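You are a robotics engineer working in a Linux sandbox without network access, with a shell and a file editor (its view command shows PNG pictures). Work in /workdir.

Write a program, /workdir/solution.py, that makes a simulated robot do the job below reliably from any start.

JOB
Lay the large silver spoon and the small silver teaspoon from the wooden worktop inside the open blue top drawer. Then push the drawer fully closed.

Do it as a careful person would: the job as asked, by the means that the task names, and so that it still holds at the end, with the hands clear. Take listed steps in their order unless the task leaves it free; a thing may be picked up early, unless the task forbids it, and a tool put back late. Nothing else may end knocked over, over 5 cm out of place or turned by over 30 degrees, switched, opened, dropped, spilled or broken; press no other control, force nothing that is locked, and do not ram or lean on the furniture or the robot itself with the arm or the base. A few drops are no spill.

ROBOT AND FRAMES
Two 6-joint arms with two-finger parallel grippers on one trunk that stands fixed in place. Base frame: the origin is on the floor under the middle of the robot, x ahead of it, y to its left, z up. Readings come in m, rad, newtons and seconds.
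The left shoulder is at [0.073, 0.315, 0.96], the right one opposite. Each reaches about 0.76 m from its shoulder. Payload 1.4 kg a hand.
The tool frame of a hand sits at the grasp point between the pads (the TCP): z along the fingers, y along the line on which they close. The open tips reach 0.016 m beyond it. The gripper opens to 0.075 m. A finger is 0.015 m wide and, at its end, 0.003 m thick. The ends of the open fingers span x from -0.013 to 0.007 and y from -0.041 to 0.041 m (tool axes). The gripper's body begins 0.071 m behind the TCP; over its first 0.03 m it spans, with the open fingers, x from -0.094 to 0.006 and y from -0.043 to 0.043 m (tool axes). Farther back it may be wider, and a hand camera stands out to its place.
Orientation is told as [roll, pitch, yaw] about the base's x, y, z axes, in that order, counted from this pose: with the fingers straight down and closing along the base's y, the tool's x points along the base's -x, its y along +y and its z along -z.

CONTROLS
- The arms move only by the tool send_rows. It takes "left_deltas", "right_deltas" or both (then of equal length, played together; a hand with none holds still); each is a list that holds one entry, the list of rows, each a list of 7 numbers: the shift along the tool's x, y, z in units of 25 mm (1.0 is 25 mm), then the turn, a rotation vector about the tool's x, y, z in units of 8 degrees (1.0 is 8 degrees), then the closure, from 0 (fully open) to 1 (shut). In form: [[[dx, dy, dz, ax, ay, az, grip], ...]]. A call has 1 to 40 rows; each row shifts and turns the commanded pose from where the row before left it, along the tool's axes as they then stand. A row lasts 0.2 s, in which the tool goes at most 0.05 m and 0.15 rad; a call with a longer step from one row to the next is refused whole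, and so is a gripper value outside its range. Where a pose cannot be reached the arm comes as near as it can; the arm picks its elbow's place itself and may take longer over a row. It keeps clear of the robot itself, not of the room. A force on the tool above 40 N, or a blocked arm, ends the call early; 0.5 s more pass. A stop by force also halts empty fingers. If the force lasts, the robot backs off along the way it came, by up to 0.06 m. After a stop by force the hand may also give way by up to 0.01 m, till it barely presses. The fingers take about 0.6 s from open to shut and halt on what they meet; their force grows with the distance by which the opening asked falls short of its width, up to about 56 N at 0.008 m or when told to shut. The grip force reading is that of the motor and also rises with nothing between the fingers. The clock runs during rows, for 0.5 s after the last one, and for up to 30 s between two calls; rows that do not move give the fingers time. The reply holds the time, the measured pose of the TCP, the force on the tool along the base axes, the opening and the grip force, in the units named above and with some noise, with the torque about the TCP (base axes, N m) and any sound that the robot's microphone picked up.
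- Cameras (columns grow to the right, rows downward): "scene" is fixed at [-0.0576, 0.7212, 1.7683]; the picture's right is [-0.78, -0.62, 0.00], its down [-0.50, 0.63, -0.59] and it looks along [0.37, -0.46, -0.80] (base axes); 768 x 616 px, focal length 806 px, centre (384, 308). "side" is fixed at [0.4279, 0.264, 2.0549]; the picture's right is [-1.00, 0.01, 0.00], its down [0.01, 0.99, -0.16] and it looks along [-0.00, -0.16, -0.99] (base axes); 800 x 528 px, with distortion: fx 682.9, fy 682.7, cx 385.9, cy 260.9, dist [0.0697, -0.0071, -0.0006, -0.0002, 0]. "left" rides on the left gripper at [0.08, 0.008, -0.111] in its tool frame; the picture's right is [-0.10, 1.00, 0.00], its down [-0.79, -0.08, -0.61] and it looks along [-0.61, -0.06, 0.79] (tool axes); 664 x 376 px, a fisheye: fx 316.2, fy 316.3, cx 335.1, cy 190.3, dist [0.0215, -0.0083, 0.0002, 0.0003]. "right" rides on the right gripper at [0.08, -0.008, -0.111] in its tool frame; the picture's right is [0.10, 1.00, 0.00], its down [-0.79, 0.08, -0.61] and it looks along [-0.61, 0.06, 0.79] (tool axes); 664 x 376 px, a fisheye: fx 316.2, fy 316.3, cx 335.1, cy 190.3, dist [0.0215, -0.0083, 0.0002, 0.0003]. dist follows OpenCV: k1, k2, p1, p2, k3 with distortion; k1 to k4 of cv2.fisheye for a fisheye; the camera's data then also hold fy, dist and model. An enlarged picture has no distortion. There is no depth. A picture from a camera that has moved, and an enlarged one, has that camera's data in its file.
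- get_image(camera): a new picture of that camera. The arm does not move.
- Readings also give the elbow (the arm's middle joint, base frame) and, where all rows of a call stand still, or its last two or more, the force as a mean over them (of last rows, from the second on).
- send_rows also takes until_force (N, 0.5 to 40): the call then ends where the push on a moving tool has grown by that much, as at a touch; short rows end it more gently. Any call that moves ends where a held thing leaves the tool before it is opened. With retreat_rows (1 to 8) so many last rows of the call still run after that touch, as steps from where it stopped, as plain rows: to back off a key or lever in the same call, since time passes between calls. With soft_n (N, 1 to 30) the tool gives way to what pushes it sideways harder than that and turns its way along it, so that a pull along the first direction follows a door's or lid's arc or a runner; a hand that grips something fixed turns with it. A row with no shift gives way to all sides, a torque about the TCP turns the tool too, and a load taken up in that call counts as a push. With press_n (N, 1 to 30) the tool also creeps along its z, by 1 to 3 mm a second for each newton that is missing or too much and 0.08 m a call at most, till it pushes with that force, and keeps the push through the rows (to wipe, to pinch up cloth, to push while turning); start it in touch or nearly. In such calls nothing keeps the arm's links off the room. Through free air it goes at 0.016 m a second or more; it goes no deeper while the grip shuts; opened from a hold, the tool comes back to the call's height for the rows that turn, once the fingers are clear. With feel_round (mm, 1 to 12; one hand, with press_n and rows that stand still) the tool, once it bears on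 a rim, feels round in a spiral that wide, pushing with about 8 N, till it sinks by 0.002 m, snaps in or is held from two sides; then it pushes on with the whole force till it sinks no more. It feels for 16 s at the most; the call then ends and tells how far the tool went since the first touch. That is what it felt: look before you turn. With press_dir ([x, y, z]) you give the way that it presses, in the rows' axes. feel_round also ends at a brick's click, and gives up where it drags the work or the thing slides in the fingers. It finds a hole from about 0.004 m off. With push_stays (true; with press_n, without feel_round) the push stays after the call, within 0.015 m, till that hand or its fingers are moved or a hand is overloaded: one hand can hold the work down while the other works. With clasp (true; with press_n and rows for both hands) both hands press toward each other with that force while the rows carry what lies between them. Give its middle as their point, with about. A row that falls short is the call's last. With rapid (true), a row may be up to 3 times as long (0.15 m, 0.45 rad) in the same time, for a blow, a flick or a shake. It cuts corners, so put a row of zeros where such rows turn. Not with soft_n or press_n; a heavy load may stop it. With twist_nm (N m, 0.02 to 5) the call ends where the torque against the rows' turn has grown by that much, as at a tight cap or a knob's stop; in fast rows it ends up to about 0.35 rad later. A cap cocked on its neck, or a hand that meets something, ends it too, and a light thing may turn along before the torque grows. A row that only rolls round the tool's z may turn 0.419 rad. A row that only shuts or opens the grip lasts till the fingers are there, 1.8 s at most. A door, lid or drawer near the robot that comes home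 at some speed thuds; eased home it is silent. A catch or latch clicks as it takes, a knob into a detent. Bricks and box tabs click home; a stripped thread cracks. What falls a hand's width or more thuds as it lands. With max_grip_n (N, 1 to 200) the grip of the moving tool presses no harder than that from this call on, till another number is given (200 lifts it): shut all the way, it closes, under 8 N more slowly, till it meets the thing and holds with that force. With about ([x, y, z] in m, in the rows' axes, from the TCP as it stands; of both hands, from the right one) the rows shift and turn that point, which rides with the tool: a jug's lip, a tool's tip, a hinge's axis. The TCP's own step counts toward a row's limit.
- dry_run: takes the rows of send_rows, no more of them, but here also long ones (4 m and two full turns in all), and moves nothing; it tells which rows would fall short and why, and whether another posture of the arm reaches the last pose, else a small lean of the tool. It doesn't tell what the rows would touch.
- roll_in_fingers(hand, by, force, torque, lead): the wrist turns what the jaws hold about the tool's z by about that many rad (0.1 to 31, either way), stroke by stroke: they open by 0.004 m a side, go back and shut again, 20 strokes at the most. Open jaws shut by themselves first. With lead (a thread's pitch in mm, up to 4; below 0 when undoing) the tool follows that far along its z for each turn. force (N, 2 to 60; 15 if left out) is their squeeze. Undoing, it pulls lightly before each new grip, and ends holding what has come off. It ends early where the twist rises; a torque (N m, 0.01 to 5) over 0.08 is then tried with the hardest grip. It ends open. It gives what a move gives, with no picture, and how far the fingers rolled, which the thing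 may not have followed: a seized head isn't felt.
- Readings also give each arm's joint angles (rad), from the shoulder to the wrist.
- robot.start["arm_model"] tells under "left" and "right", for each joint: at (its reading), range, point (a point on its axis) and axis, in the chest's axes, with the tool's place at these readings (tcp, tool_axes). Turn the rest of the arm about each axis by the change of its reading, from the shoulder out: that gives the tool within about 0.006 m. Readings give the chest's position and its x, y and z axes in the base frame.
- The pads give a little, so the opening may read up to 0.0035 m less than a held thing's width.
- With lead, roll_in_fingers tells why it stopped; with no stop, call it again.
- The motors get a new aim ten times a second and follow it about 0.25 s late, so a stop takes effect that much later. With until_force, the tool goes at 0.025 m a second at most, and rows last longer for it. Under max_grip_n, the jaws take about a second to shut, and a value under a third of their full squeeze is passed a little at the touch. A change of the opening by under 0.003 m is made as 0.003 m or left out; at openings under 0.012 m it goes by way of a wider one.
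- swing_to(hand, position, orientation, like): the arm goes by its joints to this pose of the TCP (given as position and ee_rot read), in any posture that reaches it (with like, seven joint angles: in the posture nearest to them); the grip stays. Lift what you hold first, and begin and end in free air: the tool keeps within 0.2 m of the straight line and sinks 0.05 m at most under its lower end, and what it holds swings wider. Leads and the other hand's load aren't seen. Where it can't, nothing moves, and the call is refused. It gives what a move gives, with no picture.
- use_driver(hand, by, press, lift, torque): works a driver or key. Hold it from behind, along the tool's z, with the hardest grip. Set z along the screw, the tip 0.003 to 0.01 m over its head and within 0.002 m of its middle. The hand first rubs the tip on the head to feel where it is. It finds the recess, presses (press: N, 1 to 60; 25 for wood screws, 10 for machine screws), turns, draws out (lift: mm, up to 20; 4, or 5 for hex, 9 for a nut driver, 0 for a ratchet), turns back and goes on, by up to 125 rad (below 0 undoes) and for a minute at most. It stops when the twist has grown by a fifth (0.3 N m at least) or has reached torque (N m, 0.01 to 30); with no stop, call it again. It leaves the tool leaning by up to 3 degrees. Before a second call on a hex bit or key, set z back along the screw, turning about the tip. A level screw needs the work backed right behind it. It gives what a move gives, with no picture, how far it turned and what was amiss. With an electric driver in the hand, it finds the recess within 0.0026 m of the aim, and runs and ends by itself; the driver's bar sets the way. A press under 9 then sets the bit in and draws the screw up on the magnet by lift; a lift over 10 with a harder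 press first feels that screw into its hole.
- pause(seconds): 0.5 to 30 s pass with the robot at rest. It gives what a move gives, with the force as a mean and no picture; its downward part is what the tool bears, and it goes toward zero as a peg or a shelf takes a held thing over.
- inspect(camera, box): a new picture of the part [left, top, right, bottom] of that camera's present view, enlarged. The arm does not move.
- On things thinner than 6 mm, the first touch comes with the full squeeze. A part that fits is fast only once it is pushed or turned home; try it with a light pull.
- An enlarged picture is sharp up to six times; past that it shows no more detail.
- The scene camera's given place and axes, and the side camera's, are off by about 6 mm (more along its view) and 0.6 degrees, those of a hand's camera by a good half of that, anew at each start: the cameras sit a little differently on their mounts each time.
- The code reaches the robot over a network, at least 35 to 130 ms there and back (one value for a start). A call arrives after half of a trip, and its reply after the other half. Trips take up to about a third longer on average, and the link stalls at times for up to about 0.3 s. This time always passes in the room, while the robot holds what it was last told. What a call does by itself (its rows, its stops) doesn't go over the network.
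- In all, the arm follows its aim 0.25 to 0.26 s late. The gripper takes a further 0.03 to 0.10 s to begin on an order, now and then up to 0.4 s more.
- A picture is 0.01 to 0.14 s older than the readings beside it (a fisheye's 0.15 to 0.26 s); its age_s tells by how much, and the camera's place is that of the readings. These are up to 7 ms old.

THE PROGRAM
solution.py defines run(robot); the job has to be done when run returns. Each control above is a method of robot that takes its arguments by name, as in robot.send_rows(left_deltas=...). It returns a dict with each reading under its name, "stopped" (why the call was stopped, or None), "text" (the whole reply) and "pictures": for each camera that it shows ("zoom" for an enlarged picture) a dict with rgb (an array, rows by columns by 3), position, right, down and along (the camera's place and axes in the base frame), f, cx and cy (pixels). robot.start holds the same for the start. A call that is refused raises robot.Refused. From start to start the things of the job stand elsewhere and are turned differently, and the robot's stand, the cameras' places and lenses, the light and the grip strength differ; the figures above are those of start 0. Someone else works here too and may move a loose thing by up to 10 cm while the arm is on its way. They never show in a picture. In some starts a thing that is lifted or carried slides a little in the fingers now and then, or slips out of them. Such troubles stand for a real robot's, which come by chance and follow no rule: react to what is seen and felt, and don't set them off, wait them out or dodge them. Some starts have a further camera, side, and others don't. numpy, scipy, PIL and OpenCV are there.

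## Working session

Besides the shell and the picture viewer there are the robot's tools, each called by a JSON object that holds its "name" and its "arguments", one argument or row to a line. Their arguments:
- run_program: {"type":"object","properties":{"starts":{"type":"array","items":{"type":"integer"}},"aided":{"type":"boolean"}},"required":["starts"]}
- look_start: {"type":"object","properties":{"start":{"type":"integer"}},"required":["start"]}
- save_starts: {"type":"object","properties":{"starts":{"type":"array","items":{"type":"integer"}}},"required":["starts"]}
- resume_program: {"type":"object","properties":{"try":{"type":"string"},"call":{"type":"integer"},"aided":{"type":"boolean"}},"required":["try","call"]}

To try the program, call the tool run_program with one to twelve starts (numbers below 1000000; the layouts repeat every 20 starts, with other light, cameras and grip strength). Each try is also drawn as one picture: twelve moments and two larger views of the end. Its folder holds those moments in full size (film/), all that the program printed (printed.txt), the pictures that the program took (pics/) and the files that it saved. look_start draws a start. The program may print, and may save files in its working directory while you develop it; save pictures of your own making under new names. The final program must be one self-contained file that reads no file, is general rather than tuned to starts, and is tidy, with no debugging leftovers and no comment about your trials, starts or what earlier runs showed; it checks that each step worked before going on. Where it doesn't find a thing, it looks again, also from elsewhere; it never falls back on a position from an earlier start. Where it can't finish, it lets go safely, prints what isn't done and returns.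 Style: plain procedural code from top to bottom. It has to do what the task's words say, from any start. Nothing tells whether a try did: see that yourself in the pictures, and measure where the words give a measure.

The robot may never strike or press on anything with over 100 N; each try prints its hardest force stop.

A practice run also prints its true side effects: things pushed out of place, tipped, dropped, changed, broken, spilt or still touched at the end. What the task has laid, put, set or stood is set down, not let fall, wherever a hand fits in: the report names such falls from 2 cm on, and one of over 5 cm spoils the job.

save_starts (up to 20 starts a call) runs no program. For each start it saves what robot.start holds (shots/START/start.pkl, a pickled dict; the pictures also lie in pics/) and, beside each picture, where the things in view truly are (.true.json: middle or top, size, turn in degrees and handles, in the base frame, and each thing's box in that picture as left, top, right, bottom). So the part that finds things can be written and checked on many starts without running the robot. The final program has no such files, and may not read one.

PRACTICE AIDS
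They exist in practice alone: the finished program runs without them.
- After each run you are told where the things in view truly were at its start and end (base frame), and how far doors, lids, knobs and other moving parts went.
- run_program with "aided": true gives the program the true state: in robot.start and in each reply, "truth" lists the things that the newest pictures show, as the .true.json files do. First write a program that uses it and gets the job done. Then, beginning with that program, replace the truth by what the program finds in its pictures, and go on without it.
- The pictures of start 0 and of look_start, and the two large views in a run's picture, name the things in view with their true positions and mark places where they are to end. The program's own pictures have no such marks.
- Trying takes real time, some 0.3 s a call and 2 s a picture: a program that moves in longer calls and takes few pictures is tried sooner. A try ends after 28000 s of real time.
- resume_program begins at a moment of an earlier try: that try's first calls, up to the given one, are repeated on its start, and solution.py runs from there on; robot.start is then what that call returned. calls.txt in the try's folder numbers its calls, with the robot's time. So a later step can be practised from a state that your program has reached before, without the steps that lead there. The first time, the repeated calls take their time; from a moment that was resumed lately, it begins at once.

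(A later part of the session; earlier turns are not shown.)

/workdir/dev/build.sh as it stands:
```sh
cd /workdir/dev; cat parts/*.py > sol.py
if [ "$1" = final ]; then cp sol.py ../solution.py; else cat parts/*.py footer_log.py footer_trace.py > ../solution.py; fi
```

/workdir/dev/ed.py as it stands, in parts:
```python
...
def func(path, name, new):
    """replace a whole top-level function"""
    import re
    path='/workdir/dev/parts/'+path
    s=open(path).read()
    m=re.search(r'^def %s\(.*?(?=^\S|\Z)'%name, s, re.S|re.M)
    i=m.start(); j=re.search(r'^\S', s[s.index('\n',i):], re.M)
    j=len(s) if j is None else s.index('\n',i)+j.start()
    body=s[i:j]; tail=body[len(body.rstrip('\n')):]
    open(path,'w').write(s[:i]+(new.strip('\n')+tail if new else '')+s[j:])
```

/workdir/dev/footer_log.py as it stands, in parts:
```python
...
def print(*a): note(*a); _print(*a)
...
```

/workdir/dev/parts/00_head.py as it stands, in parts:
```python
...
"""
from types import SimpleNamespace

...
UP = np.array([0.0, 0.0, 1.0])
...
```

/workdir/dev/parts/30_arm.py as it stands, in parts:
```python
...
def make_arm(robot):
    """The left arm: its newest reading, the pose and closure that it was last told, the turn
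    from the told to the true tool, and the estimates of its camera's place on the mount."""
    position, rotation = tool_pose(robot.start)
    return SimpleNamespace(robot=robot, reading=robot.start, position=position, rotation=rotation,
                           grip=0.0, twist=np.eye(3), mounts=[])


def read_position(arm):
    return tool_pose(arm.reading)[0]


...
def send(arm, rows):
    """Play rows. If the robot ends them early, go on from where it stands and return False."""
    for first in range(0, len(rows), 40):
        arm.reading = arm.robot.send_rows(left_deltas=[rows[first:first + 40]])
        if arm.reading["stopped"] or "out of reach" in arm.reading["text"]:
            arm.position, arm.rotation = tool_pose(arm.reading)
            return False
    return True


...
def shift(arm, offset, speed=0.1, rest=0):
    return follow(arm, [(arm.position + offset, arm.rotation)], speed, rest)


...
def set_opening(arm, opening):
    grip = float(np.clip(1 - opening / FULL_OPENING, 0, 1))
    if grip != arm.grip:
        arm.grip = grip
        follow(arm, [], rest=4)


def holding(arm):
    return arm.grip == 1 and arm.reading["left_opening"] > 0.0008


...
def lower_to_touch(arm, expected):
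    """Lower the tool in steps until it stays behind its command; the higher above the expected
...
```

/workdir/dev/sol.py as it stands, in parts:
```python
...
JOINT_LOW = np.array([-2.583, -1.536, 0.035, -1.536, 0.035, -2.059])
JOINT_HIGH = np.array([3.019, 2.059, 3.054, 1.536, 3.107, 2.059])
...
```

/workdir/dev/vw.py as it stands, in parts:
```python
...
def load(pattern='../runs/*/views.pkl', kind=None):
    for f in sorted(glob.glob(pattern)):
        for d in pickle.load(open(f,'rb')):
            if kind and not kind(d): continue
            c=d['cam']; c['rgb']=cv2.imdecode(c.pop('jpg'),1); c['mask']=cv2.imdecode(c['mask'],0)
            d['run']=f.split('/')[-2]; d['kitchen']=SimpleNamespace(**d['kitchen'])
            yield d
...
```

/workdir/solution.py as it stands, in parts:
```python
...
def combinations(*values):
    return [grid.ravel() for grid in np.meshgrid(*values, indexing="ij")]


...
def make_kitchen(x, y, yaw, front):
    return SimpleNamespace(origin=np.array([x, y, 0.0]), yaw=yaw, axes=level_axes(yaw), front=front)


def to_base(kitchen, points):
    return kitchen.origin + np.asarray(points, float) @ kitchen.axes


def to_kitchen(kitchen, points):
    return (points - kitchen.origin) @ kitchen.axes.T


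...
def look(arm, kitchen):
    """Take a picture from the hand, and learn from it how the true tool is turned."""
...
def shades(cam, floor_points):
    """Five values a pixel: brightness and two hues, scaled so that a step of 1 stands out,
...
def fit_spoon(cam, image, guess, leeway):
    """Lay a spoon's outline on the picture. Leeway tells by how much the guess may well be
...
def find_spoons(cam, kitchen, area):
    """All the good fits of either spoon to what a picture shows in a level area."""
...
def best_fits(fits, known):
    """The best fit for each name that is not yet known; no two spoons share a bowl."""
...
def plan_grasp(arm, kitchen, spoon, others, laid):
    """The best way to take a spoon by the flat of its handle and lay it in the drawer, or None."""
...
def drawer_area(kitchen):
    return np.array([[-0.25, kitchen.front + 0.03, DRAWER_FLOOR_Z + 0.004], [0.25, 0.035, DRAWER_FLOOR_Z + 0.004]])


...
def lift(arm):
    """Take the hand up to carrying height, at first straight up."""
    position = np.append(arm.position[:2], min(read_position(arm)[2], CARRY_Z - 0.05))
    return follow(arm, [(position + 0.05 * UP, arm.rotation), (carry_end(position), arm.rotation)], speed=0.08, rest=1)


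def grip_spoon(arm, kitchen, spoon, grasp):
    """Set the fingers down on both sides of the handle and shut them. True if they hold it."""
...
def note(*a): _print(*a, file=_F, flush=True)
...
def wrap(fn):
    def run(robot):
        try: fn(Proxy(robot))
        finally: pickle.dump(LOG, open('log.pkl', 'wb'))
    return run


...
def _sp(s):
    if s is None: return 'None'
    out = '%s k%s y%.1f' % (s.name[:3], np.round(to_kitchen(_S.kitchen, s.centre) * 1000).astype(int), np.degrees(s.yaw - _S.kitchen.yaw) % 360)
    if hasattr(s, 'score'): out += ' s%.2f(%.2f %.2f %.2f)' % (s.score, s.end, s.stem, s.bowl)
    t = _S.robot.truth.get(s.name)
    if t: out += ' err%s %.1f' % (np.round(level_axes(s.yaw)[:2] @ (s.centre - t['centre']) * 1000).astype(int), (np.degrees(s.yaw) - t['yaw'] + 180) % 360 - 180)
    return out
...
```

```bash
cd /workdir; cat > /tmp/a.py <<'E'
import pickle,sys,numpy as np
sys.path.insert(0,'/workdir/dev'); from sol import *
np.set_printoptions(precision=3,suppress=True,linewidth=200)
L=pickle.load(open('runs/015_start207/log.pkl','rb'))
for e in L:
    if e['n'] in (33,36,38,39,40,41,42,43,69,72,73,74,75,76,77,81,82,83):
        r=e['r']; print(e['n'],np.array(r['left_joint angles']),np.degrees(r['left_ee_rot']),e['cmd'],r['left_position'])
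print(JOINT_LOW,JOINT_HIGH)
print([e['r']['text'] for e in L if e['n']==75][0])
E
python3 /tmp/a.py; grep -l "reach" runs/01[345]*/trace.txt; grep -h "reach" runs/0*/trace.txt | cut -c1-300
```

```text
33 [ 0.264  0.77   0.     1.492  0.232  1.257 -0.428] [  1.891 -40.68  -46.41 ] [0.576 0.124 0.824] [0.5745, 0.1254, 0.826]
36 [ 0.264  0.824  0.     1.517  0.145  1.257 -0.428] [  2.292 -41.138 -46.581] [0.576 0.124 0.794] [0.5774, 0.1251, 0.7998]
38 [ 0.264  0.859  0.     1.525  0.089  1.257 -0.428] [  2.693 -41.711 -46.925] [0.576 0.124 0.774] [0.5799, 0.1242, 0.7846]
39 [ 0.264  0.869  0.     1.525  0.051  1.257 -0.428] [  3.896 -43.029 -47.727] [0.576 0.124 0.764] [0.5859, 0.1226, 0.7833]
40 [ 0.264  0.866  0.     1.525  0.047  1.257 -0.428] [  4.183 -43.316 -47.899] [0.576 0.124 0.764] [0.5872, 0.1226, 0.7854]
41 [ 0.26   0.454  0.     1.531  0.476  1.257 -0.428] [  3.209 -42.17  -46.983] [0.548 0.136 0.975] [0.537, 0.1381, 0.9435]
42 [ 0.258  0.454  0.     1.525  0.487  1.255 -0.433] [  3.209 -41.998 -47.269] [0.548 0.136 0.975] [0.5365, 0.1384, 0.9443]
43 [ 0.253  0.726  0.     1.126  1.134  1.478 -0.504] [ -0.286 -10.313 -43.774] [0.506 0.194 0.92 ] [0.494, 0.1937, 0.9024]
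69 [ 0.393  0.702  0.     1.768 -0.056  1.304 -0.307] [  1.089 -43.889 -46.41 ] [0.54  0.07  0.824] [0.5258, 0.0736, 0.8019]
72 [ 0.393  0.763  0.     1.77  -0.155  1.304 -0.307] [  2.292 -45.894 -47.269] [0.54  0.07  0.794] [0.5349, 0.0701, 0.7839]
73 [ 0.393  0.773  0.     1.768 -0.194  1.304 -0.305] [  3.094 -47.326 -47.785] [0.54  0.07  0.784] [0.5397, 0.0676, 0.7835]
74 [ 0.393  0.789  0.     1.766 -0.239  1.3   -0.304] [  4.068 -49.102 -48.587] [0.54  0.07  0.774] [0.5462, 0.0643, 0.7831]
75 [ 0.391  0.785  0.     1.765 -0.246  1.299 -0.304] [  4.526 -49.675 -48.873] [0.54  0.07  0.774] [0.5485, 0.0639, 0.7865]
76 [ 0.387  0.311  0.     1.843  0.18   1.295 -0.305] [  3.094 -48.186 -47.785] [0.512 0.082 0.975] [0.4931, 0.0885, 0.9319]
77 [ 0.387  0.309  0.     1.843  0.185  1.295 -0.305] [  3.094 -48.071 -47.785] [0.512 0.082 0.975] [0.4922, 0.0883, 0.9322]
81 [ 1.223  0.325  0.     1.972  0.791  2.244 -0.079] [ 38.732  -0.286 -73.682] [0.279 0.053 0.917] [0.2602, 0.0593, 0.8887]
82 [ 1.227  0.614  0.     2.101  0.37   2.244 -0.079] [ 38.732  -0.401 -73.797] [0.279 0.053 0.797] [0.2594, 0.0579, 0.7732]
83 [ 1.201  0.339  0.     1.874  0.873  2.267 -0.126] [ 39.992   1.49  -74.313] [0.279 0.053 0.917] [0.2745, 0.0539, 0.9098]
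[-2.583 -1.536  0.035 -1.536  0.035 -2.059] [3.019 2.059 3.054 1.536 3.107 2.059]
t: 132.9
left_position: [0.5485, 0.0639, 0.7865]
left_ee_rot: [0.079, -0.867, -0.853]
left_contact_force: [-0.8, -0.6, 0.8]
left_mean force: [0.06, -0.07, 0.55]
left_moment: [0.01, -0.06, 0.03]
left_opening: 0.0267
left_grasp_force: 0.1
left_joint angles: [0.391, 0.785, 0.0, 1.765, -0.246, 1.299, -0.304]
left_elbow: [0.2509, 0.2211, 1.147]
left hand out of reach, approached as far as the arm can: row 1 (row 1: the arm can't take that pose from this posture; short by 0.0 m and 0.087 rad)
right_position: [0.3075, -0.2985, 0.8846]
right_ee_rot: [0.007, -0.009, 0.007]
right_contact_force: [-0.4, 0.4, 0.1]
right_mean force: [0.39, -0.22, 0.06]
right_moment: [0.0, -0.01, 0.01]
right_opening: 0.075
right_grasp_force: 0.0
right_joint angles: [0.002, 0.136, 0.0, 2.065, 0.93, 1.564, -0.005]
right_elbow: [0.1161, -0.3, 1.2219]
left joints allow a turn about the tool's z of: [1.745, -2.443]
chest position: [0.0001, 0.0003, 0.9601]
chest axes: [[1.0, 0.0, 0.0], [0.0, 1.0, 0.0], [0.0, 0.0, 1.0]]
runs/014_start209/trace.txt
runs/014_start212/trace.txt
runs/014_start216/trace.txt
runs/014_start217/trace.txt
runs/014_start231/trace.txt
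runs/015_start207/trace.txt
0 unreachable
0 unreachable
  #115 shift<rise<work_on_spoon<lay_spoons t199 p[0.5786, -0.0603, 0.8872] F[0.3, -0.8, 0.4] o0.0195 g0 left hand out of reach, approached as far as the arm can: row 9 (row 9: the arm is stretched; short by 0.014 m and 0.0 rad)
  #81 shift<rise<work_on_spoon<lay_spoons t138 p[0.5683, -0.0205, 0.9039] F[-2.8, 3.0, 1.7] o0.0201 g0 left hand out of reach, approached as far as the arm can: row 10 (row 10: the arm can't take that pose from this posture; short by 0.008 m and 0.0 rad)
  #143 shift<rise<work_on_spoon<lay_spoons t242 p[0.5645, -0.094, 0.9076] F[-3.7, 3.1, 1.6] o0.0266 g0 left hand out of reach, approached as far as the arm can: row 10 (row 10: the arm is stretched; short by 0.006 m and 0.0 rad)
  #118 shift<rise<set_down<lay_spoon t234 p[0.5674, -0.021, 0.9229] F[-4.1, 2.3, 1.7] o0.0099 g53 left hand out of reach, approached as far as the arm can: row 8 (row 8: the arm can't take that pose from this posture; short by 0.004 m and 0.0 rad)
  #121 shift<rise<work_on_spoon<lay_spoons t237 p[0.565, -0.0189, 0.918] F[1.6, -1.7, -0.3] o0.0268 g0 left hand out of reach, approached as far as the arm can: row 1 (row 1: the arm can't take that pose from this posture; short by 0.008 m and 0.0 rad)
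  #101 shift<rise<work_on_spoon<lay_spoons t175 p[0.5793, 0.0219, 0.8823] F[0.7, 0.0, -1.4] o0.0195 g0 left hand out of reach, approached as far as the arm can: row 9 (row 9: the arm can't take that pose from this posture; short by 0.007 m and 0.0 rad)
  #154 shift<rise<work_on_spoon<lay_spoons t266 p[0.58, -0.0664, 0.9048] F[0.4, 1.1, 0.3] o0.0264 g0 left hand out of reach, approached as far as the arm can: row 10 (row 10: the arm is stretched; short by 0.014 m and 0.0 rad)
  #46 shift<rise<work_on_spoon<lay_spoons t76 p[0.5713, -0.073, 0.896] F[-3.7, 3.0, 0.0] o0.0265 g0 left hand out of reach, approached as far as the arm can: row 9 (row 9: the arm is stretched; short by 0.007 m and 0.0 rad)
  #104 shift<rise<work_on_spoon<lay_spoons t172 p[0.5026, -0.0779, 0.8713] F[-1.2, 0.8, 0.3] o0.0191 g0 left hand out of reach, approached as far as the arm can: row 8 (row 8: the arm can't take that pose from this posture; short by 0.007 m and 0.0 rad)
  #40 set_opening<lay_spoon<work_on_spoon<lay_spoo t76 p[0.5872, 0.1226, 0.7854] lag[11 -1 21] F[-0.3, 0.9, -0.3] o0.0199 g0 left hand out of reach, approached as far as the arm can: row 1 (row 1: the arm can't take that pose from this posture; short by 0.0 m and 0.052 rad)
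  #75 set_opening<lay_spoon<work_on_spoon<lay_spoo t133 p[0.5485, 0.0639, 0.7865] lag[ 8 -7 12] F[-0.8, -0.6, 0.8] o0.0267 g0 left hand out of reach, approached as far as the arm can: row 1 (row 1: the arm can't take that pose from this posture; short by 0.0 m and 0.087 rad)
  #82 shut_drawer t154 p[0.2594, 0.0579, 0.7732] lag[-19   4 -24] F[0.6, -0.2, 2.6] o0.0000 g36 left hand out of reach, approached as far as the arm can: row 6 (row 6: the arm would meet the robot's body; short by 0.005 m and 0.0 rad)
```

```bash
cd /workdir; grep -v "   look" runs/015_start206/trace.txt | cut -c1-250 | sed -n '1,80p'; cat runs/015_start206/printed.txt; grep -h -B3 -A1 "left the tool" runs/0*/trace.txt | grep -v "   look" | cut -c1-260 | head -120
```

```text
  #1 shift t1 p[0.233, 0.4917, 0.9984] lag[-1 -1 -2] F[-0.8, -1.2, -2.9] o0.0750 g0 
  #2 get_image {'camera': 'scene'}
KITCHEN 0.152 [0.6123 0.0708] -44.4 front -0.282 err [-0.  9.] 0.6
KITCHEN 0.040 [0.6952 0.0818] -31.2 front -0.289 err [50. 76.] 13.8
  #3 travel<locate_drawer t11 p[0.2506, 0.162, 1.0772] lag[0 0 1] F[2.4, 0.2, 1.9] o0.0750 g0 
  #4 get_image {'camera': 'left'}
KITCHEN 0.109 [0.6112 0.0786] -44.6 front -0.284 err [-7. 14.] 0.4
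  #5 travel<fits_in_view<search<lay_spoons t16 p[0.4866, 0.2406, 1.0581] lag[-3  0  1] F[-11.1, 1.8, -6.8] o0.0750 g0 
  #6 get_image {'camera': 'left'}
FIND top spo k[-185  101  911] y195.4 s0.62(0.70 0.63 0.55) err[3 0] 0.8 | tea k[-114   12  910] y15.1 s0.57(0.41 0.58 0.65) err[0 2] 1.5
PLAN spoon cost 0.6 grasp a-0.26 t180 l30 room 0.044 to spo k[-60 -94 760] y180.0
PLAN teaspoon cost 0.1 grasp a-0.26 t0 l22 room 0.042 to tea k[-40 -94 760] y0.0
  #7 travel<fits_in_view<work_on_spoon<lay_spoons t22 p[0.4527, 0.219, 1.049] lag[ 1  2 -4] F[7.5, -0.8, 5.8] o0.0750 g0 
  #8 get_image {'camera': 'left'}
FIND top tea k[-115   10  910] y14.8 s0.60(0.42 0.64 0.65) err[-2  0] 1.2 | spo k[-188   97  914] y195.5 s0.58(0.66 0.67 0.50) err[7 3] 0.9
PLAN teaspoon cost 0.1 grasp a-0.26 t0 l22 room 0.042 to tea k[-40 -94 760] y0.0
  #9 set_opening<grip_spoon<g<work_on_spoon t27 p[0.4514, 0.2187, 1.049] lag[ 0  2 -4] F[-1.9, 0.1, -1.7] o0.0201 g0 
  #10 hover_over<grip_spoon<g<work_on_spoon t29 p[0.5022, 0.1904, 0.9818] lag[0 4 4] F[-4.4, 1.7, -0.4] o0.0201 g0 
  #11 settle_at<hover_over<grip_spoon<g t30 p[0.5026, 0.1903, 0.9597] lag[0 4 2] F[-0.7, 1.2, 1.2] o0.0201 g0 
  #12 shift<settle_at<hover_over<grip_spoon t31 p[0.5022, 0.1879, 0.9599] lag[0 4 2] F[-1.1, 1.8, 1.1] o0.0201 g0 
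  #13 get_image {'camera': 'left'}
TRACK hover tea k[-116    8  912] y14.7 s0.65(0.50 0.68 0.65) err[-3 -2] 1.1 step [-1.9 -1.5  1.5] tip [-0.25  2.55 35.37]
  #14 settle_at<land<grip_spoon<g t32 p[0.5013, 0.1881, 0.9569] lag[1 2 6] F[-1.7, 0.3, 0.9] o0.0201 g0 
  #15 shift<settle_at<land<grip_spoon t33 p[0.5003, 0.1876, 0.956] lag[1 3 5] F[1.4, 0.3, 1.6] o0.0201 g0 
  #16 shift<settle_at<land<grip_spoon t34 p[0.5, 0.1867, 0.9562] lag[1 3 5] F[-0.2, 0.9, 1.1] o0.0201 g0 
  #17 shift<lower_to_touch<land<grip_spoon t36 p[0.5, 0.1864, 0.9475] lag[1 3 6] F[1.5, 0.3, 0.9] o0.0201 g0 
  #18 shift<lower_to_touch<land<grip_spoon t37 p[0.5002, 0.1858, 0.9388] lag[1 2 8] F[0.7, 0.3, 3.3] o0.0201 g0 
  #19 shift<lower_to_touch<land<grip_spoon t38 p[0.4995, 0.1855, 0.9274] lag[0 2 6] F[-0.1, -0.1, 1.8] o0.0201 g0 
  #20 shift<lower_to_touch<land<grip_spoon t39 p[0.4995, 0.1853, 0.9266] lag[ 0  2 15] F[3.5, 0.5, 7.9] o0.0201 g0 
  #21 get_image {'camera': 'left'}
TRACK touch tea k[-115    9  910] y15.0 s0.56(0.56 0.70 0.50) err[-2 -2] 1.4 step [1.4 0.2 1. ] tip [-0.27 -1.08  3.7 ]
  #22 set_opening<grip_spoon<g<work_on_spoon t41 p[0.5024, 0.187, 0.9261] lag[ 3  3 15] F[3.4, 0.6, 6.3] o0.0072 g53 
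EVENT grip_spoon True o0.0072 spo k[-182  102  919] y195 t0 tea k[-113   13  917] y14 t1
  #23 lift<set_down<g<lay_spoon t43 p[0.4983, 0.1874, 0.9775] lag[-1  4  2] F[-0.6, -0.2, 0.4] o0.0000 g40 stopped in row 6 (left hand): the held thing left the tool; the commanded pose is now the measured one
EVENT set_down False o0.0000 spo k[-182  102  919] y195 t0 tea k[ -76 -129  767] y214 t17
  #24 set_opening<lay_spoon<work_on_spoon<lay_spoo t45 p[0.4982, 0.1871, 0.9775] lag[0 0 0] F[-0.1, 1.0, -0.1] o0.0199 g0 
  #25 lift<work_on_spoon<lay_spoons t46 p[0.4988, 0.1873, 0.9762] lag[1 0 1] F[3.0, 0.1, 1.8] o0.0199 g0 
  #26 set_opening<fits_in_view<search<lay_spoons t48 p[0.4984, 0.1874, 0.9754] lag[0 0 0] F[-0.6, -0.1, 0.1] o0.0745 g0 
  #27 travel<fits_in_view<search<lay_spoons t50 p[0.4899, 0.2397, 1.0544] lag[ 1 -1 -2] F[5.1, -1.0, 1.3] o0.0745 g0 
  #28 get_image {'camera': 'left'}
FIND top spo k[-186   99  914] y195.2 s0.61(0.70 0.63 0.55) err[5 2] 0.6
  #29 travel<fits_in_view<search<lay_spoons t55 p[0.4009, 0.308, 1.0624] lag[ 2 -1 -1] F[-1.5, -1.5, -1.7] o0.0745 g0 
  #30 get_image {'camera': 'left'}
FIND top spo k[-186  102  909] y195.3 s0.63(0.66 0.67 0.58) err[ 3 -1] 0.7
  #31 travel<fits_in_view<search<lay_spoons t60 p[0.5504, 0.215, 1.0343] lag[-4  1  2] F[-6.6, 1.5, -2.9] o0.0745 g0 
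  #32 get_image {'camera': 'left'}
FIND top 
  #33 travel<fits_in_view<search<lay_spoons t64 p[0.5059, 0.3187, 1.0421] lag[ 0 -2 -7] F[1.1, -0.6, -1.5] o0.0745 g0 
  #34 get_image {'camera': 'left'}
FIND top spo k[-184   99  912] y195.5 s0.62(0.67 0.67 0.56) err[3 2] 0.9
  #35 travel<fits_in_view<search<lay_spoons t69 p[0.3644, 0.3933, 1.0672] lag[ 2  0 -2] F[2.1, -0.7, -0.2] o0.0745 g0 
  #36 get_image {'camera': 'left'}
FIND top spo k[-183  100  911] y195.1 s0.59(0.60 0.64 0.54) err[1 2] 0.5
  #37 travel<fits_in_view<search<lay_spoons t75 p[0.4066, 0.109, 0.9311] lag[-3 -1  7] F[0.6, 0.2, 1.0] o0.0745 g0 
  #38 get_image {'camera': 'left'}
FIND drawer tea k[ -83 -127  767] y213.0 s0.74(0.83 0.76 0.67) err[ 5 -6] -0.6
PLAN spoon cost 0.8 grasp a-0.26 t180 l30 room 0.033 to spo k[ -20 -174  760] y200.0
  #39 travel<fits_in_view<work_on_spoon<lay_spoons t80 p[0.463, 0.3307, 1.043] lag[ 0  0 -9] F[0.9, -0.8, -1.5] o0.0745 g0 
  #40 get_image {'camera': 'left'}
FIND top spo k[-186  102  911] y195.4 s0.61(0.66 0.68 0.54) err[ 3 -1] 0.8
PLAN spoon cost 0.8 grasp a-0.26 t180 l30 room 0.033 to spo k[ -20 -174  760] y200.0
  #41 set_opening<grip_spoon<g<work_on_spoon t85 p[0.4626, 0.3301, 1.0444] lag[ 0 -1 -8] F[-0.7, -1.6, -1.8] o0.0268 g0 
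  #42 hover_over<grip_spoon<g<work_on_spoon t87 p[0.5852, 0.2631, 0.9805] lag[-4  3  2] F[-13.7, 0.1, -4.9] o0.0268 g0 
  #43 settle_at<hover_over<grip_spoon<g t88 p[0.5875, 0.262, 0.951] lag[-2  2 -7] F[11.2, 0.7, 3.0] o0.0268 g0 
  #44 get_image {'camera': 'left'}
TRACK hover spo k[-186   97  910] y196.0 s0.63(0.63 0.64 0.00) err[5 4] 1.4 step [ 1.5  4.7 -0.3] tip [-0.25 -5.27 28.27]
  #45 settle_at<land<grip_spoon<g t90 p[0.5851, 0.2577, 0.9414] lag[-1  1 -8] F[7.9, 0.4, 1.9] o0.0268 g0 
  #46 shift<lower_to_touch<land<grip_spoon t91 p[0.5851, 0.2568, 0.9336] lag[-1  0 -6] F[7.5, -0.5, 1.8] o0.0268 g0 
  #47 shift<lower_to_touch<land<grip_spoon t92 p[0.5844, 0.2571, 0.9265] lag[-2  0 -3] F[10.5, -0.4, 4.1] o0.0268 g0 
  #48 shift<lower_to_touch<land<grip_spoon t93 p[0.5843, 0.2565, 0.9258] lag[-2  0  6] F[9.6, 0.8, 7.8] o0.0266 g0 
  #49 shift<lower_to_touch<land<grip_spoon t94 p[0.5845, 0.2569, 0.9253] lag[-1  0 15] F[7.1, 0.5, 9.1] o0.0268 g1 
  #50 get_image {'camera': 'left'}
TRACK touch spo k[-183   98  909] y195.6 s0.62(0.62 0.69 0.57) err[2 3] 1.0 step [-3.1 -0.7  0.7] tip [-0.24  0.83  4.52]
  #51 set_opening<grip_spoon<g<work_on_spoon t96 p[0.5871, 0.2548, 0.9254] lag[ 1 -2 16] F[3.0, 0.9, 5.1] o0.0095 g53 
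EVENT grip_spoon True o0.0095 spo k[-179  102  919] y194 t1 tea k[ -76 -129  767] y214 t18
  #52 lift<set_down<g<lay_spoon t98 p[0.5851, 0.2555, 0.9772] lag[-1 -1  2] F[-8.2, 1.0, -2.9] o0.0095 g53 
  #53 set_down<g<lay_spoon<work_on_spoon t103 p[0.4789, -0.0238, 0.9782] lag[-1 -1  3] F[-1.4, 0.9, 0.1] o0.0095 g53 
  #54 set_down<g<lay_spoon<work_on_spoon t105 p[0.5118, -0.0507, 0.8168] lag[-3 -1  1] F[-5.8, 5.4, -0.7] o0.0095 g53 
  #55 shift<lower_to_touch<set_down<g t107 p[0.5157, -0.0542, 0.8127] lag[ 1 -4  7] F[-0.6, 1.2, 2.2] o0.0095 g53 
  #56 shift<lower_to_touch<set_down<g t108 p[0.5157, -0.0535, 0.8027] lag[ 1 -4  7] F[4.0, -4.0, 1.1] o0.0095 g53 
Done: both spoons lie in the drawer and it is shut.
grip+ set_- grip+ set_+ push+ calls 78 t 160.3
  #54 set_opening<grip_spoon<g<work_on_spoon t98 p[0.3439, 0.5905, 0.9322] F[-3.9, -3.1, 0.6] o0.0098 g55 
EVENT grip_spoon True o0.0098 spo k[-174   97  919] y181 t0 tea k[-35 -98 767] y1 t0
  #55 shift<rise<lay_spoon<g t99 p[0.3435, 0.5896, 0.9711] F[-2.1, -2.4, -2.8] o0.0098 g55 
  #56 lay_spoon<g<work_on_spoon<lay_spoons t102 p[0.4269, 0.3963, 0.9723] F[-0.1, 0.4, 1.2] o0.0000 g43 stopped in row 11 (left hand): the held thing left the tool; the commanded pose is now the measured one
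EVENT lay_spoon False o0.0000 spo k[ 59 -58 769] y1 t17 tea k[-35 -98 767] y1 t0
--
  #24 set_opening<grip_spoon<g<work_on_spoon t48 p[0.456, 0.2255, 0.9267] F[-2.6, 1.1, -0.3] o0.0070 g54 
EVENT grip_spoon True o0.0070 spo k[-117   95  919] y166 t0 tea k[-279   36  917] y105 t2
  #25 shift<rise<set_down<lay_spoon t50 p[0.454, 0.2258, 0.9768] F[-7.0, 1.9, -2.9] o0.0070 g53 
  #26 set_down<lay_spoon<g<work_on_spoon t52 p[0.4876, 0.1943, 0.9795] F[-0.5, -0.3, -0.4] o0.0000 g40 stopped in row 7 (left hand): the held thing left the tool; the commanded pose is now the measured one
  #27 shift<ease_off<lay_spoon<g t53 p[0.4877, 0.1943, 0.9794] F[0.0, -0.3, -1.4] o0.0000 g40 
--
TRACK touch spo k[-212   87  907] y177.2 s0.44(0.44 0.58 0.19) err[4 1] 1.9 step [3.8 0.  0.2] tip [-0.29  1.46  5.3 ]
  #79 set_opening<grip_spoon<g<work_on_spoon t156 p[0.5902, 0.2115, 0.9238] F[-7.3, 0.3, 0.7] o0.0092 g53 
EVENT grip_spoon True o0.0092 spo k[-209   86  919] y174 t15 tea k[-232 -105  768] y289 t176
  #80 shift<rise<set_down<lay_spoon t158 p[0.5905, 0.2123, 0.9767] F[-0.1, 0.0, -0.2] o0.0000 g39 stopped in row 4 (left hand): the held thing left the tool; the commanded pose is now the measured one
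  #81 shift<ease_off<lay_spoon<g t159 p[0.5905, 0.2123, 0.9766] F[-0.5, -0.4, 0.3] o0.0000 g39 
--
TRACK touch tea k[-115    9  910] y15.0 s0.56(0.56 0.70 0.50) err[-2 -2] 1.4 step [1.4 0.2 1. ] tip [-0.27 -1.08  3.7 ]
  #22 set_opening<grip_spoon<g<work_on_spoon t41 p[0.5024, 0.187, 0.9261] lag[ 3  3 15] F[3.4, 0.6, 6.3] o0.0072 g53 
EVENT grip_spoon True o0.0072 spo k[-182  102  919] y195 t0 tea k[-113   13  917] y14 t1
  #23 lift<set_down<g<lay_spoon t43 p[0.4983, 0.1874, 0.9775] lag[-1  4  2] F[-0.6, -0.2, 0.4] o0.0000 g40 stopped in row 6 (left hand): the held thing left the tool; the commanded pose is now the measured one
EVENT set_down False o0.0000 spo k[-182  102  919] y195 t0 tea k[ -76 -129  767] y214 t17
--
TRACK touch tea k[-227   91  909] y93.3 s0.49(0.50 0.49 0.28) err[2 0] -3.0 step [1.5 0.5 0.7] tip [-0.27 -0.64  3.95]
  #38 set_opening<grip_spoon<g<work_on_spoon t77 p[0.5256, 0.2334, 0.9259] lag[-2  2 16] F[3.0, -0.4, 6.4] o0.0066 g53 
EVENT grip_spoon True o0.0066 spo k[-120   93  919] y166 t0 tea k[-231   89  917] y96 t18
  #39 lift<set_down<g<lay_spoon t79 p[0.5262, 0.2327, 0.9779] lag[-1  1  3] F[-0.6, -0.1, 1.1] o0.0000 g41 stopped in row 6 (left hand): the held thing left the tool; the commanded pose is now the measured one
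EVENT set_down False o0.0000 spo k[-120   93  919] y166 t0 tea k[-238   83  917] y97 t13
```

```bash
cd /workdir; cat > /tmp/e.py <<'E'
import sys; sys.path.insert(0,'/workdir/dev'); from ed import *
sub('30_arm.py','''        if arm.reading["stopped"] or "out of reach" in arm.reading["text"]:
''','''        shortfalls = re.findall(r"short by (\\d+\\.\\d+) m", arm.reading["text"])
        if arm.reading["stopped"] or any(float(short) > 0.002 for short in shortfalls):
''')
sub('00_head.py','from types import','import re\nfrom types import')
E
python3 /tmp/e.py; sh dev/build.sh; cat runs/015_start206/calls.txt | sed -n '34,42p'
cat >> solution.py <<'E'

def _exp(robot):
    _S.robot = robot
    arm = make_arm(robot)
    arm.grip = 0.0
    kitchen = make_kitchen(0.6112, 0.0786, np.radians(-44.6), -0.284); _S.kitchen = kitchen
    f = best_fits(find_spoons(look(arm, kitchen), kitchen, drawer_area(kitchen)), {})
    spoon = f['teaspoon']
    grasp = plan_grasp(arm, kitchen, spoon, [], [])
    print(grasp.along, grasp.turn, grasp.lean)
    global track_spoon
    def track_spoon(cam, kitchen, spoon, height_leeway):
        u, v, z = to_kitchen(kitchen, spoon.centre)
        floor = np.transpose(combinations(u + np.linspace(-0.06, 0.06, 15), v + np.linspace(-0.05, 0.05, 15), [z]))
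        fit = fit_spoon(cam, shades(cam, to_base(kitchen, floor)), spoon, [0.006, 0.008, height_leeway, 0.05])
        fit.score = np.median([fit.end, fit.stem, fit.bowl]); note('TRACK', _sp(fit))
        return fit
    ok = grip_spoon(arm, kitchen, spoon, grasp)
    z = read_position(arm)[2]
    shift(arm, 0.06 * UP, rest=2)
    print(ok, holding(arm), lower_to_touch(arm, z))
    set_opening(arm, grasp.opening)
    lift(arm)
run = wrap(_exp)
E
```

```text
34 64.2 s get_image
35 69.0 s send_rows
36 69.0 s get_image
37 75.2 s send_rows
38 75.2 s get_image
39 80.4 s send_rows
40 80.5 s get_image
41 85.3 s send_rows
42 87.1 s send_rows
```

{"name": "resume_program", "arguments": {
  "try": "015_start206",
  "call": 37,
  "aided": true
}}

```text
start 206: the program ran to its end; ended at 107 s after 24 calls; force stops 0; side effects: none; picture: runs/016_start206/film.png
truly, at the start (base frame, m): spoon middle [0.553, 0.279, 0.919], turned 150.0 degrees; top shake counter drawer inside top [0.604, 0.062, 0.76], turned -45.0 degrees; teaspoon middle [0.538, 0.166, 0.917], turned -31.0 degrees; top shake counter drawer middle [0.557, 0.015, 0.778], slid to 0.32 (shut 0.0, open 0.475); gym towel middle [0.508, -0.43, 1.132], its own corners [[0.603, -0.328, 1.019], [0.409, -0.511, 1.032], [0.42, -0.529, 1.026], [0.61, -0.344, 1.037]], 12% lying open; shaker cup middle [0.587, 0.516, 0.985], turned 135.0 degrees; shaker lid middle [0.587, 0.516, 1.077], turned 135.0 degrees; shaker cup middle [0.672, 0.46, 0.985], turned 135.0 degrees; shaker lid middle [0.672, 0.46, 1.077], turned 135.0 degrees
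truly, at the end (base frame, m): spoon middle [0.553, 0.279, 0.919], turned 150.0 degrees; top shake counter drawer inside top [0.604, 0.062, 0.76], turned -45.0 degrees; teaspoon middle [0.47, 0.031, 0.767], turned -171.0 degrees; top shake counter drawer middle [0.557, 0.015, 0.778], slid to 0.32 (shut 0.0, open 0.475); gym towel middle [0.508, -0.43, 1.132], its own corners [[0.603, -0.328, 1.019], [0.409, -0.511, 1.032], [0.42, -0.529, 1.026], [0.61, -0.344, 1.037]], 12% lying open; soda bottle middle [0.778, 0.042, 1.01], turned 135.0 degrees; whey tablet middle [0.705, 0.278, 0.922], turned -175.0 degrees; whey tablet middle [0.694, 0.317, 0.922], turned 135.0 degrees; whey tablet dish middle [0.711, 0.301, 0.917], turned 135.0 degrees; whey tablet middle [0.733, 0.307, 0.922], turned -125.0 degrees; soda bottle middle [0.856, -0.035, 1.01], turned 135.0 degrees
truly, parts that move: top shake counter drawer slides from 0 (shut) to 475 (open) mm: 320 at the start, 320 to 320 on the way, 320 at the end; shake mixer power switch slides from 0 (shut) to 16 (open) mm: 0 at the start, 0 to 0 on the way, 0 at the end; second shake counter drawer slides from 0 (shut) to 475 (open) mm: 0 at the start, 0 to 0 on the way, 0 at the end
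-0.26 3.141592653589793 0.3839724354387525
True True True
```

```bash
cd /workdir; cat runs/016_start206/trace.txt | grep -v "   look" | cut -c1-200; cp solution.py /tmp/exp_relay.py; printf 'def run(robot):\n    robot.pause(seconds=2)\n' > solution.py
```

```text
  #1 get_image {'camera': 'left'}
FIND drawer tea k[ -83 -127  768] y212.8 s0.74(0.84 0.76 0.66) err[ 6 -6] -0.8
-0.26 3.141592653589793 0.3839724354387525
  #2 set_opening<grip_spoon<g<_exp t80 p[0.4064, 0.1095, 0.9293] lag[ 0  0 -2] F[-1.8, 0.6, 0.5] o0.0198 g0 
  #3 hover_over<grip_spoon<g<_exp t82 p[0.4949, 0.043, 0.8303] lag[ 0  3 -5] F[-9.7, 6.5, 0.0] o0.0198 g0 
  #4 settle_at<hover_over<grip_spoon<g t83 p[0.4985, 0.0407, 0.8154] lag[3 0 0] F[0.5, 0.2, 1.2] o0.0198 g0 
  #5 get_image {'camera': 'left'}
TRACK tea k[ -82 -134  767] y211.3 s0.66(0.83 0.66 -0.12) err[8 1] -2.3
  #6 settle_at<hover_over<grip_spoon<g t84 p[0.4953, 0.0344, 0.811] lag[ 4  1 -3] F[1.0, -0.6, 2.1] o0.0198 g0 
  #7 shift<settle_at<hover_over<grip_spoon t85 p[0.4915, 0.0344, 0.8078] lag[ 3  2 -7] F[2.7, -0.5, 0.8] o0.0198 g0 
  #8 get_image {'camera': 'left'}
TRACK tea k[ -79 -132  766] y211.1 s0.69(0.79 0.69 0.38) err[5 1] -2.5
  #9 settle_at<land<grip_spoon<g t87 p[0.4941, 0.0335, 0.8028] lag[-1  0 -3] F[-4.6, 1.3, 2.3] o0.0198 g0 
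  #10 shift<lower_to_touch<land<grip_spoon t88 p[0.498, 0.0328, 0.7957] lag[3 0 0] F[1.7, -2.5, 1.7] o0.0198 g0 
  #11 shift<lower_to_touch<land<grip_spoon t89 p[0.4983, 0.0326, 0.7858] lag[ 3 -1  0] F[-0.4, -0.5, 1.8] o0.0198 g0 
  #12 shift<lower_to_touch<land<grip_spoon t90 p[0.498, 0.0327, 0.7784] lag[ 3 -1  3] F[1.9, -1.2, 3.9] o0.0198 g0 
  #13 shift<lower_to_touch<land<grip_spoon t91 p[0.4979, 0.0327, 0.7779] lag[ 3 -1 13] F[-0.8, -0.5, 6.6] o0.0198 g1 
  #14 get_image {'camera': 'left'}
TRACK tea k[ -76 -129  761] y211.5 s0.64(0.64 0.70 0.34) err[1 0] -2.1
  #15 set_opening<grip_spoon<g<_exp t93 p[0.5013, 0.0329, 0.7774] lag[ 6  0 12] F[-1.6, 1.0, 4.9] o0.0065 g53 
EVENT grip_spoon True o0.0065 spo k[-182  102  919] y195 t0 tea k[ -74 -126  767] y214 t21
  #16 shift<_exp t95 p[0.4929, 0.0377, 0.8082] lag[ -2   4 -17] F[-1.1, 0.5, -1.9] o0.0065 g53 
  #17 shift<lower_to_touch<_exp t96 p[0.4965, 0.0358, 0.8084] lag[ 2  3 -7] F[1.1, -1.6, 0.9] o0.0065 g53 
  #18 shift<lower_to_touch<_exp t97 p[0.4987, 0.0347, 0.8044] lag[ 4  1 -1] F[-2.3, 1.2, 1.6] o0.0065 g53 
  #19 shift<lower_to_touch<_exp t98 p[0.4994, 0.0348, 0.7948] lag[ 4  2 -1] F[-0.3, -0.4, 0.9] o0.0065 g53 
  #20 shift<lower_to_touch<_exp t100 p[0.5, 0.0342, 0.7852] lag[5 1 0] F[0.0, 0.0, 2.4] o0.0065 g53 
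  #21 shift<lower_to_touch<_exp t101 p[0.5025, 0.0325, 0.7815] lag[ 8 -1  6] F[-1.3, -0.2, 2.9] o0.0013 g52 
  #22 shift<lower_to_touch<_exp t102 p[0.505, 0.0303, 0.7809] lag[10 -3 16] F[-4.6, 2.8, 5.8] o0.0013 g53 
True True True
  #23 set_opening<_exp t104 p[0.5041, 0.0314, 0.7781] lag[ 9 -2 13] F[-2.7, 1.8, 6.4] o0.0194 g1 
  #24 lift<_exp t107 p[0.4619, 0.058, 0.9585] lag[  4   2 -17] F[0.4, -0.2, -2.3] o0.0194 g0 
```

{"name": "resume_program", "arguments": {
  "try": "015_start206",
  "call": 37,
  "aided": true
}}

```text
start 206: the program ran to its end; ended at 78 s after 1 calls; force stops 0; side effects: teaspoon was dropped, not set down; picture: runs/017_start206/film.png
truly, at the start (base frame, m): spoon middle [0.553, 0.279, 0.919], turned 150.0 degrees; top shake counter drawer inside top [0.604, 0.062, 0.76], turned -45.0 degrees; teaspoon middle [0.538, 0.166, 0.917], turned -31.0 degrees; top shake counter drawer middle [0.557, 0.015, 0.778], slid to 0.32 (shut 0.0, open 0.475); gym towel middle [0.508, -0.43, 1.132], its own corners [[0.603, -0.328, 1.019], [0.409, -0.511, 1.032], [0.42, -0.529, 1.026], [0.61, -0.344, 1.037]], 12% lying open; shaker cup middle [0.587, 0.516, 0.985], turned 135.0 degrees; shaker lid middle [0.587, 0.516, 1.077], turned 135.0 degrees; shaker cup middle [0.672, 0.46, 0.985], turned 135.0 degrees; shaker lid middle [0.672, 0.46, 1.077], turned 135.0 degrees
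truly, at the end (base frame, m): spoon middle [0.553, 0.279, 0.919], turned 150.0 degrees; top shake counter drawer inside top [0.604, 0.062, 0.76], turned -45.0 degrees; teaspoon middle [0.467, 0.04, 0.767], turned 169.0 degrees; top shake counter drawer middle [0.557, 0.015, 0.778], slid to 0.32 (shut 0.0, open 0.475); gym towel middle [0.508, -0.43, 1.132], its own corners [[0.603, -0.328, 1.019], [0.409, -0.511, 1.032], [0.42, -0.529, 1.026], [0.61, -0.344, 1.037]], 12% lying open; whey tablet middle [0.705, 0.278, 0.922], turned -175.0 degrees; whey tablet middle [0.694, 0.317, 0.922], turned 135.0 degrees; whey tablet dish middle [0.711, 0.301, 0.917], turned 135.0 degrees; whey tablet middle [0.733, 0.307, 0.922], turned -125.0 degrees; soda bottle middle [0.778, 0.042, 1.01], turned 135.0 degrees; shaker cup middle [0.672, 0.46, 0.985], turned 135.0 degrees; shaker cup middle [0.587, 0.516, 0.985], turned 135.0 degrees
truly, parts that move: top shake counter drawer slides from 0 (shut) to 475 (open) mm: 320 at the start, 320 to 320 on the way, 320 at the end
```

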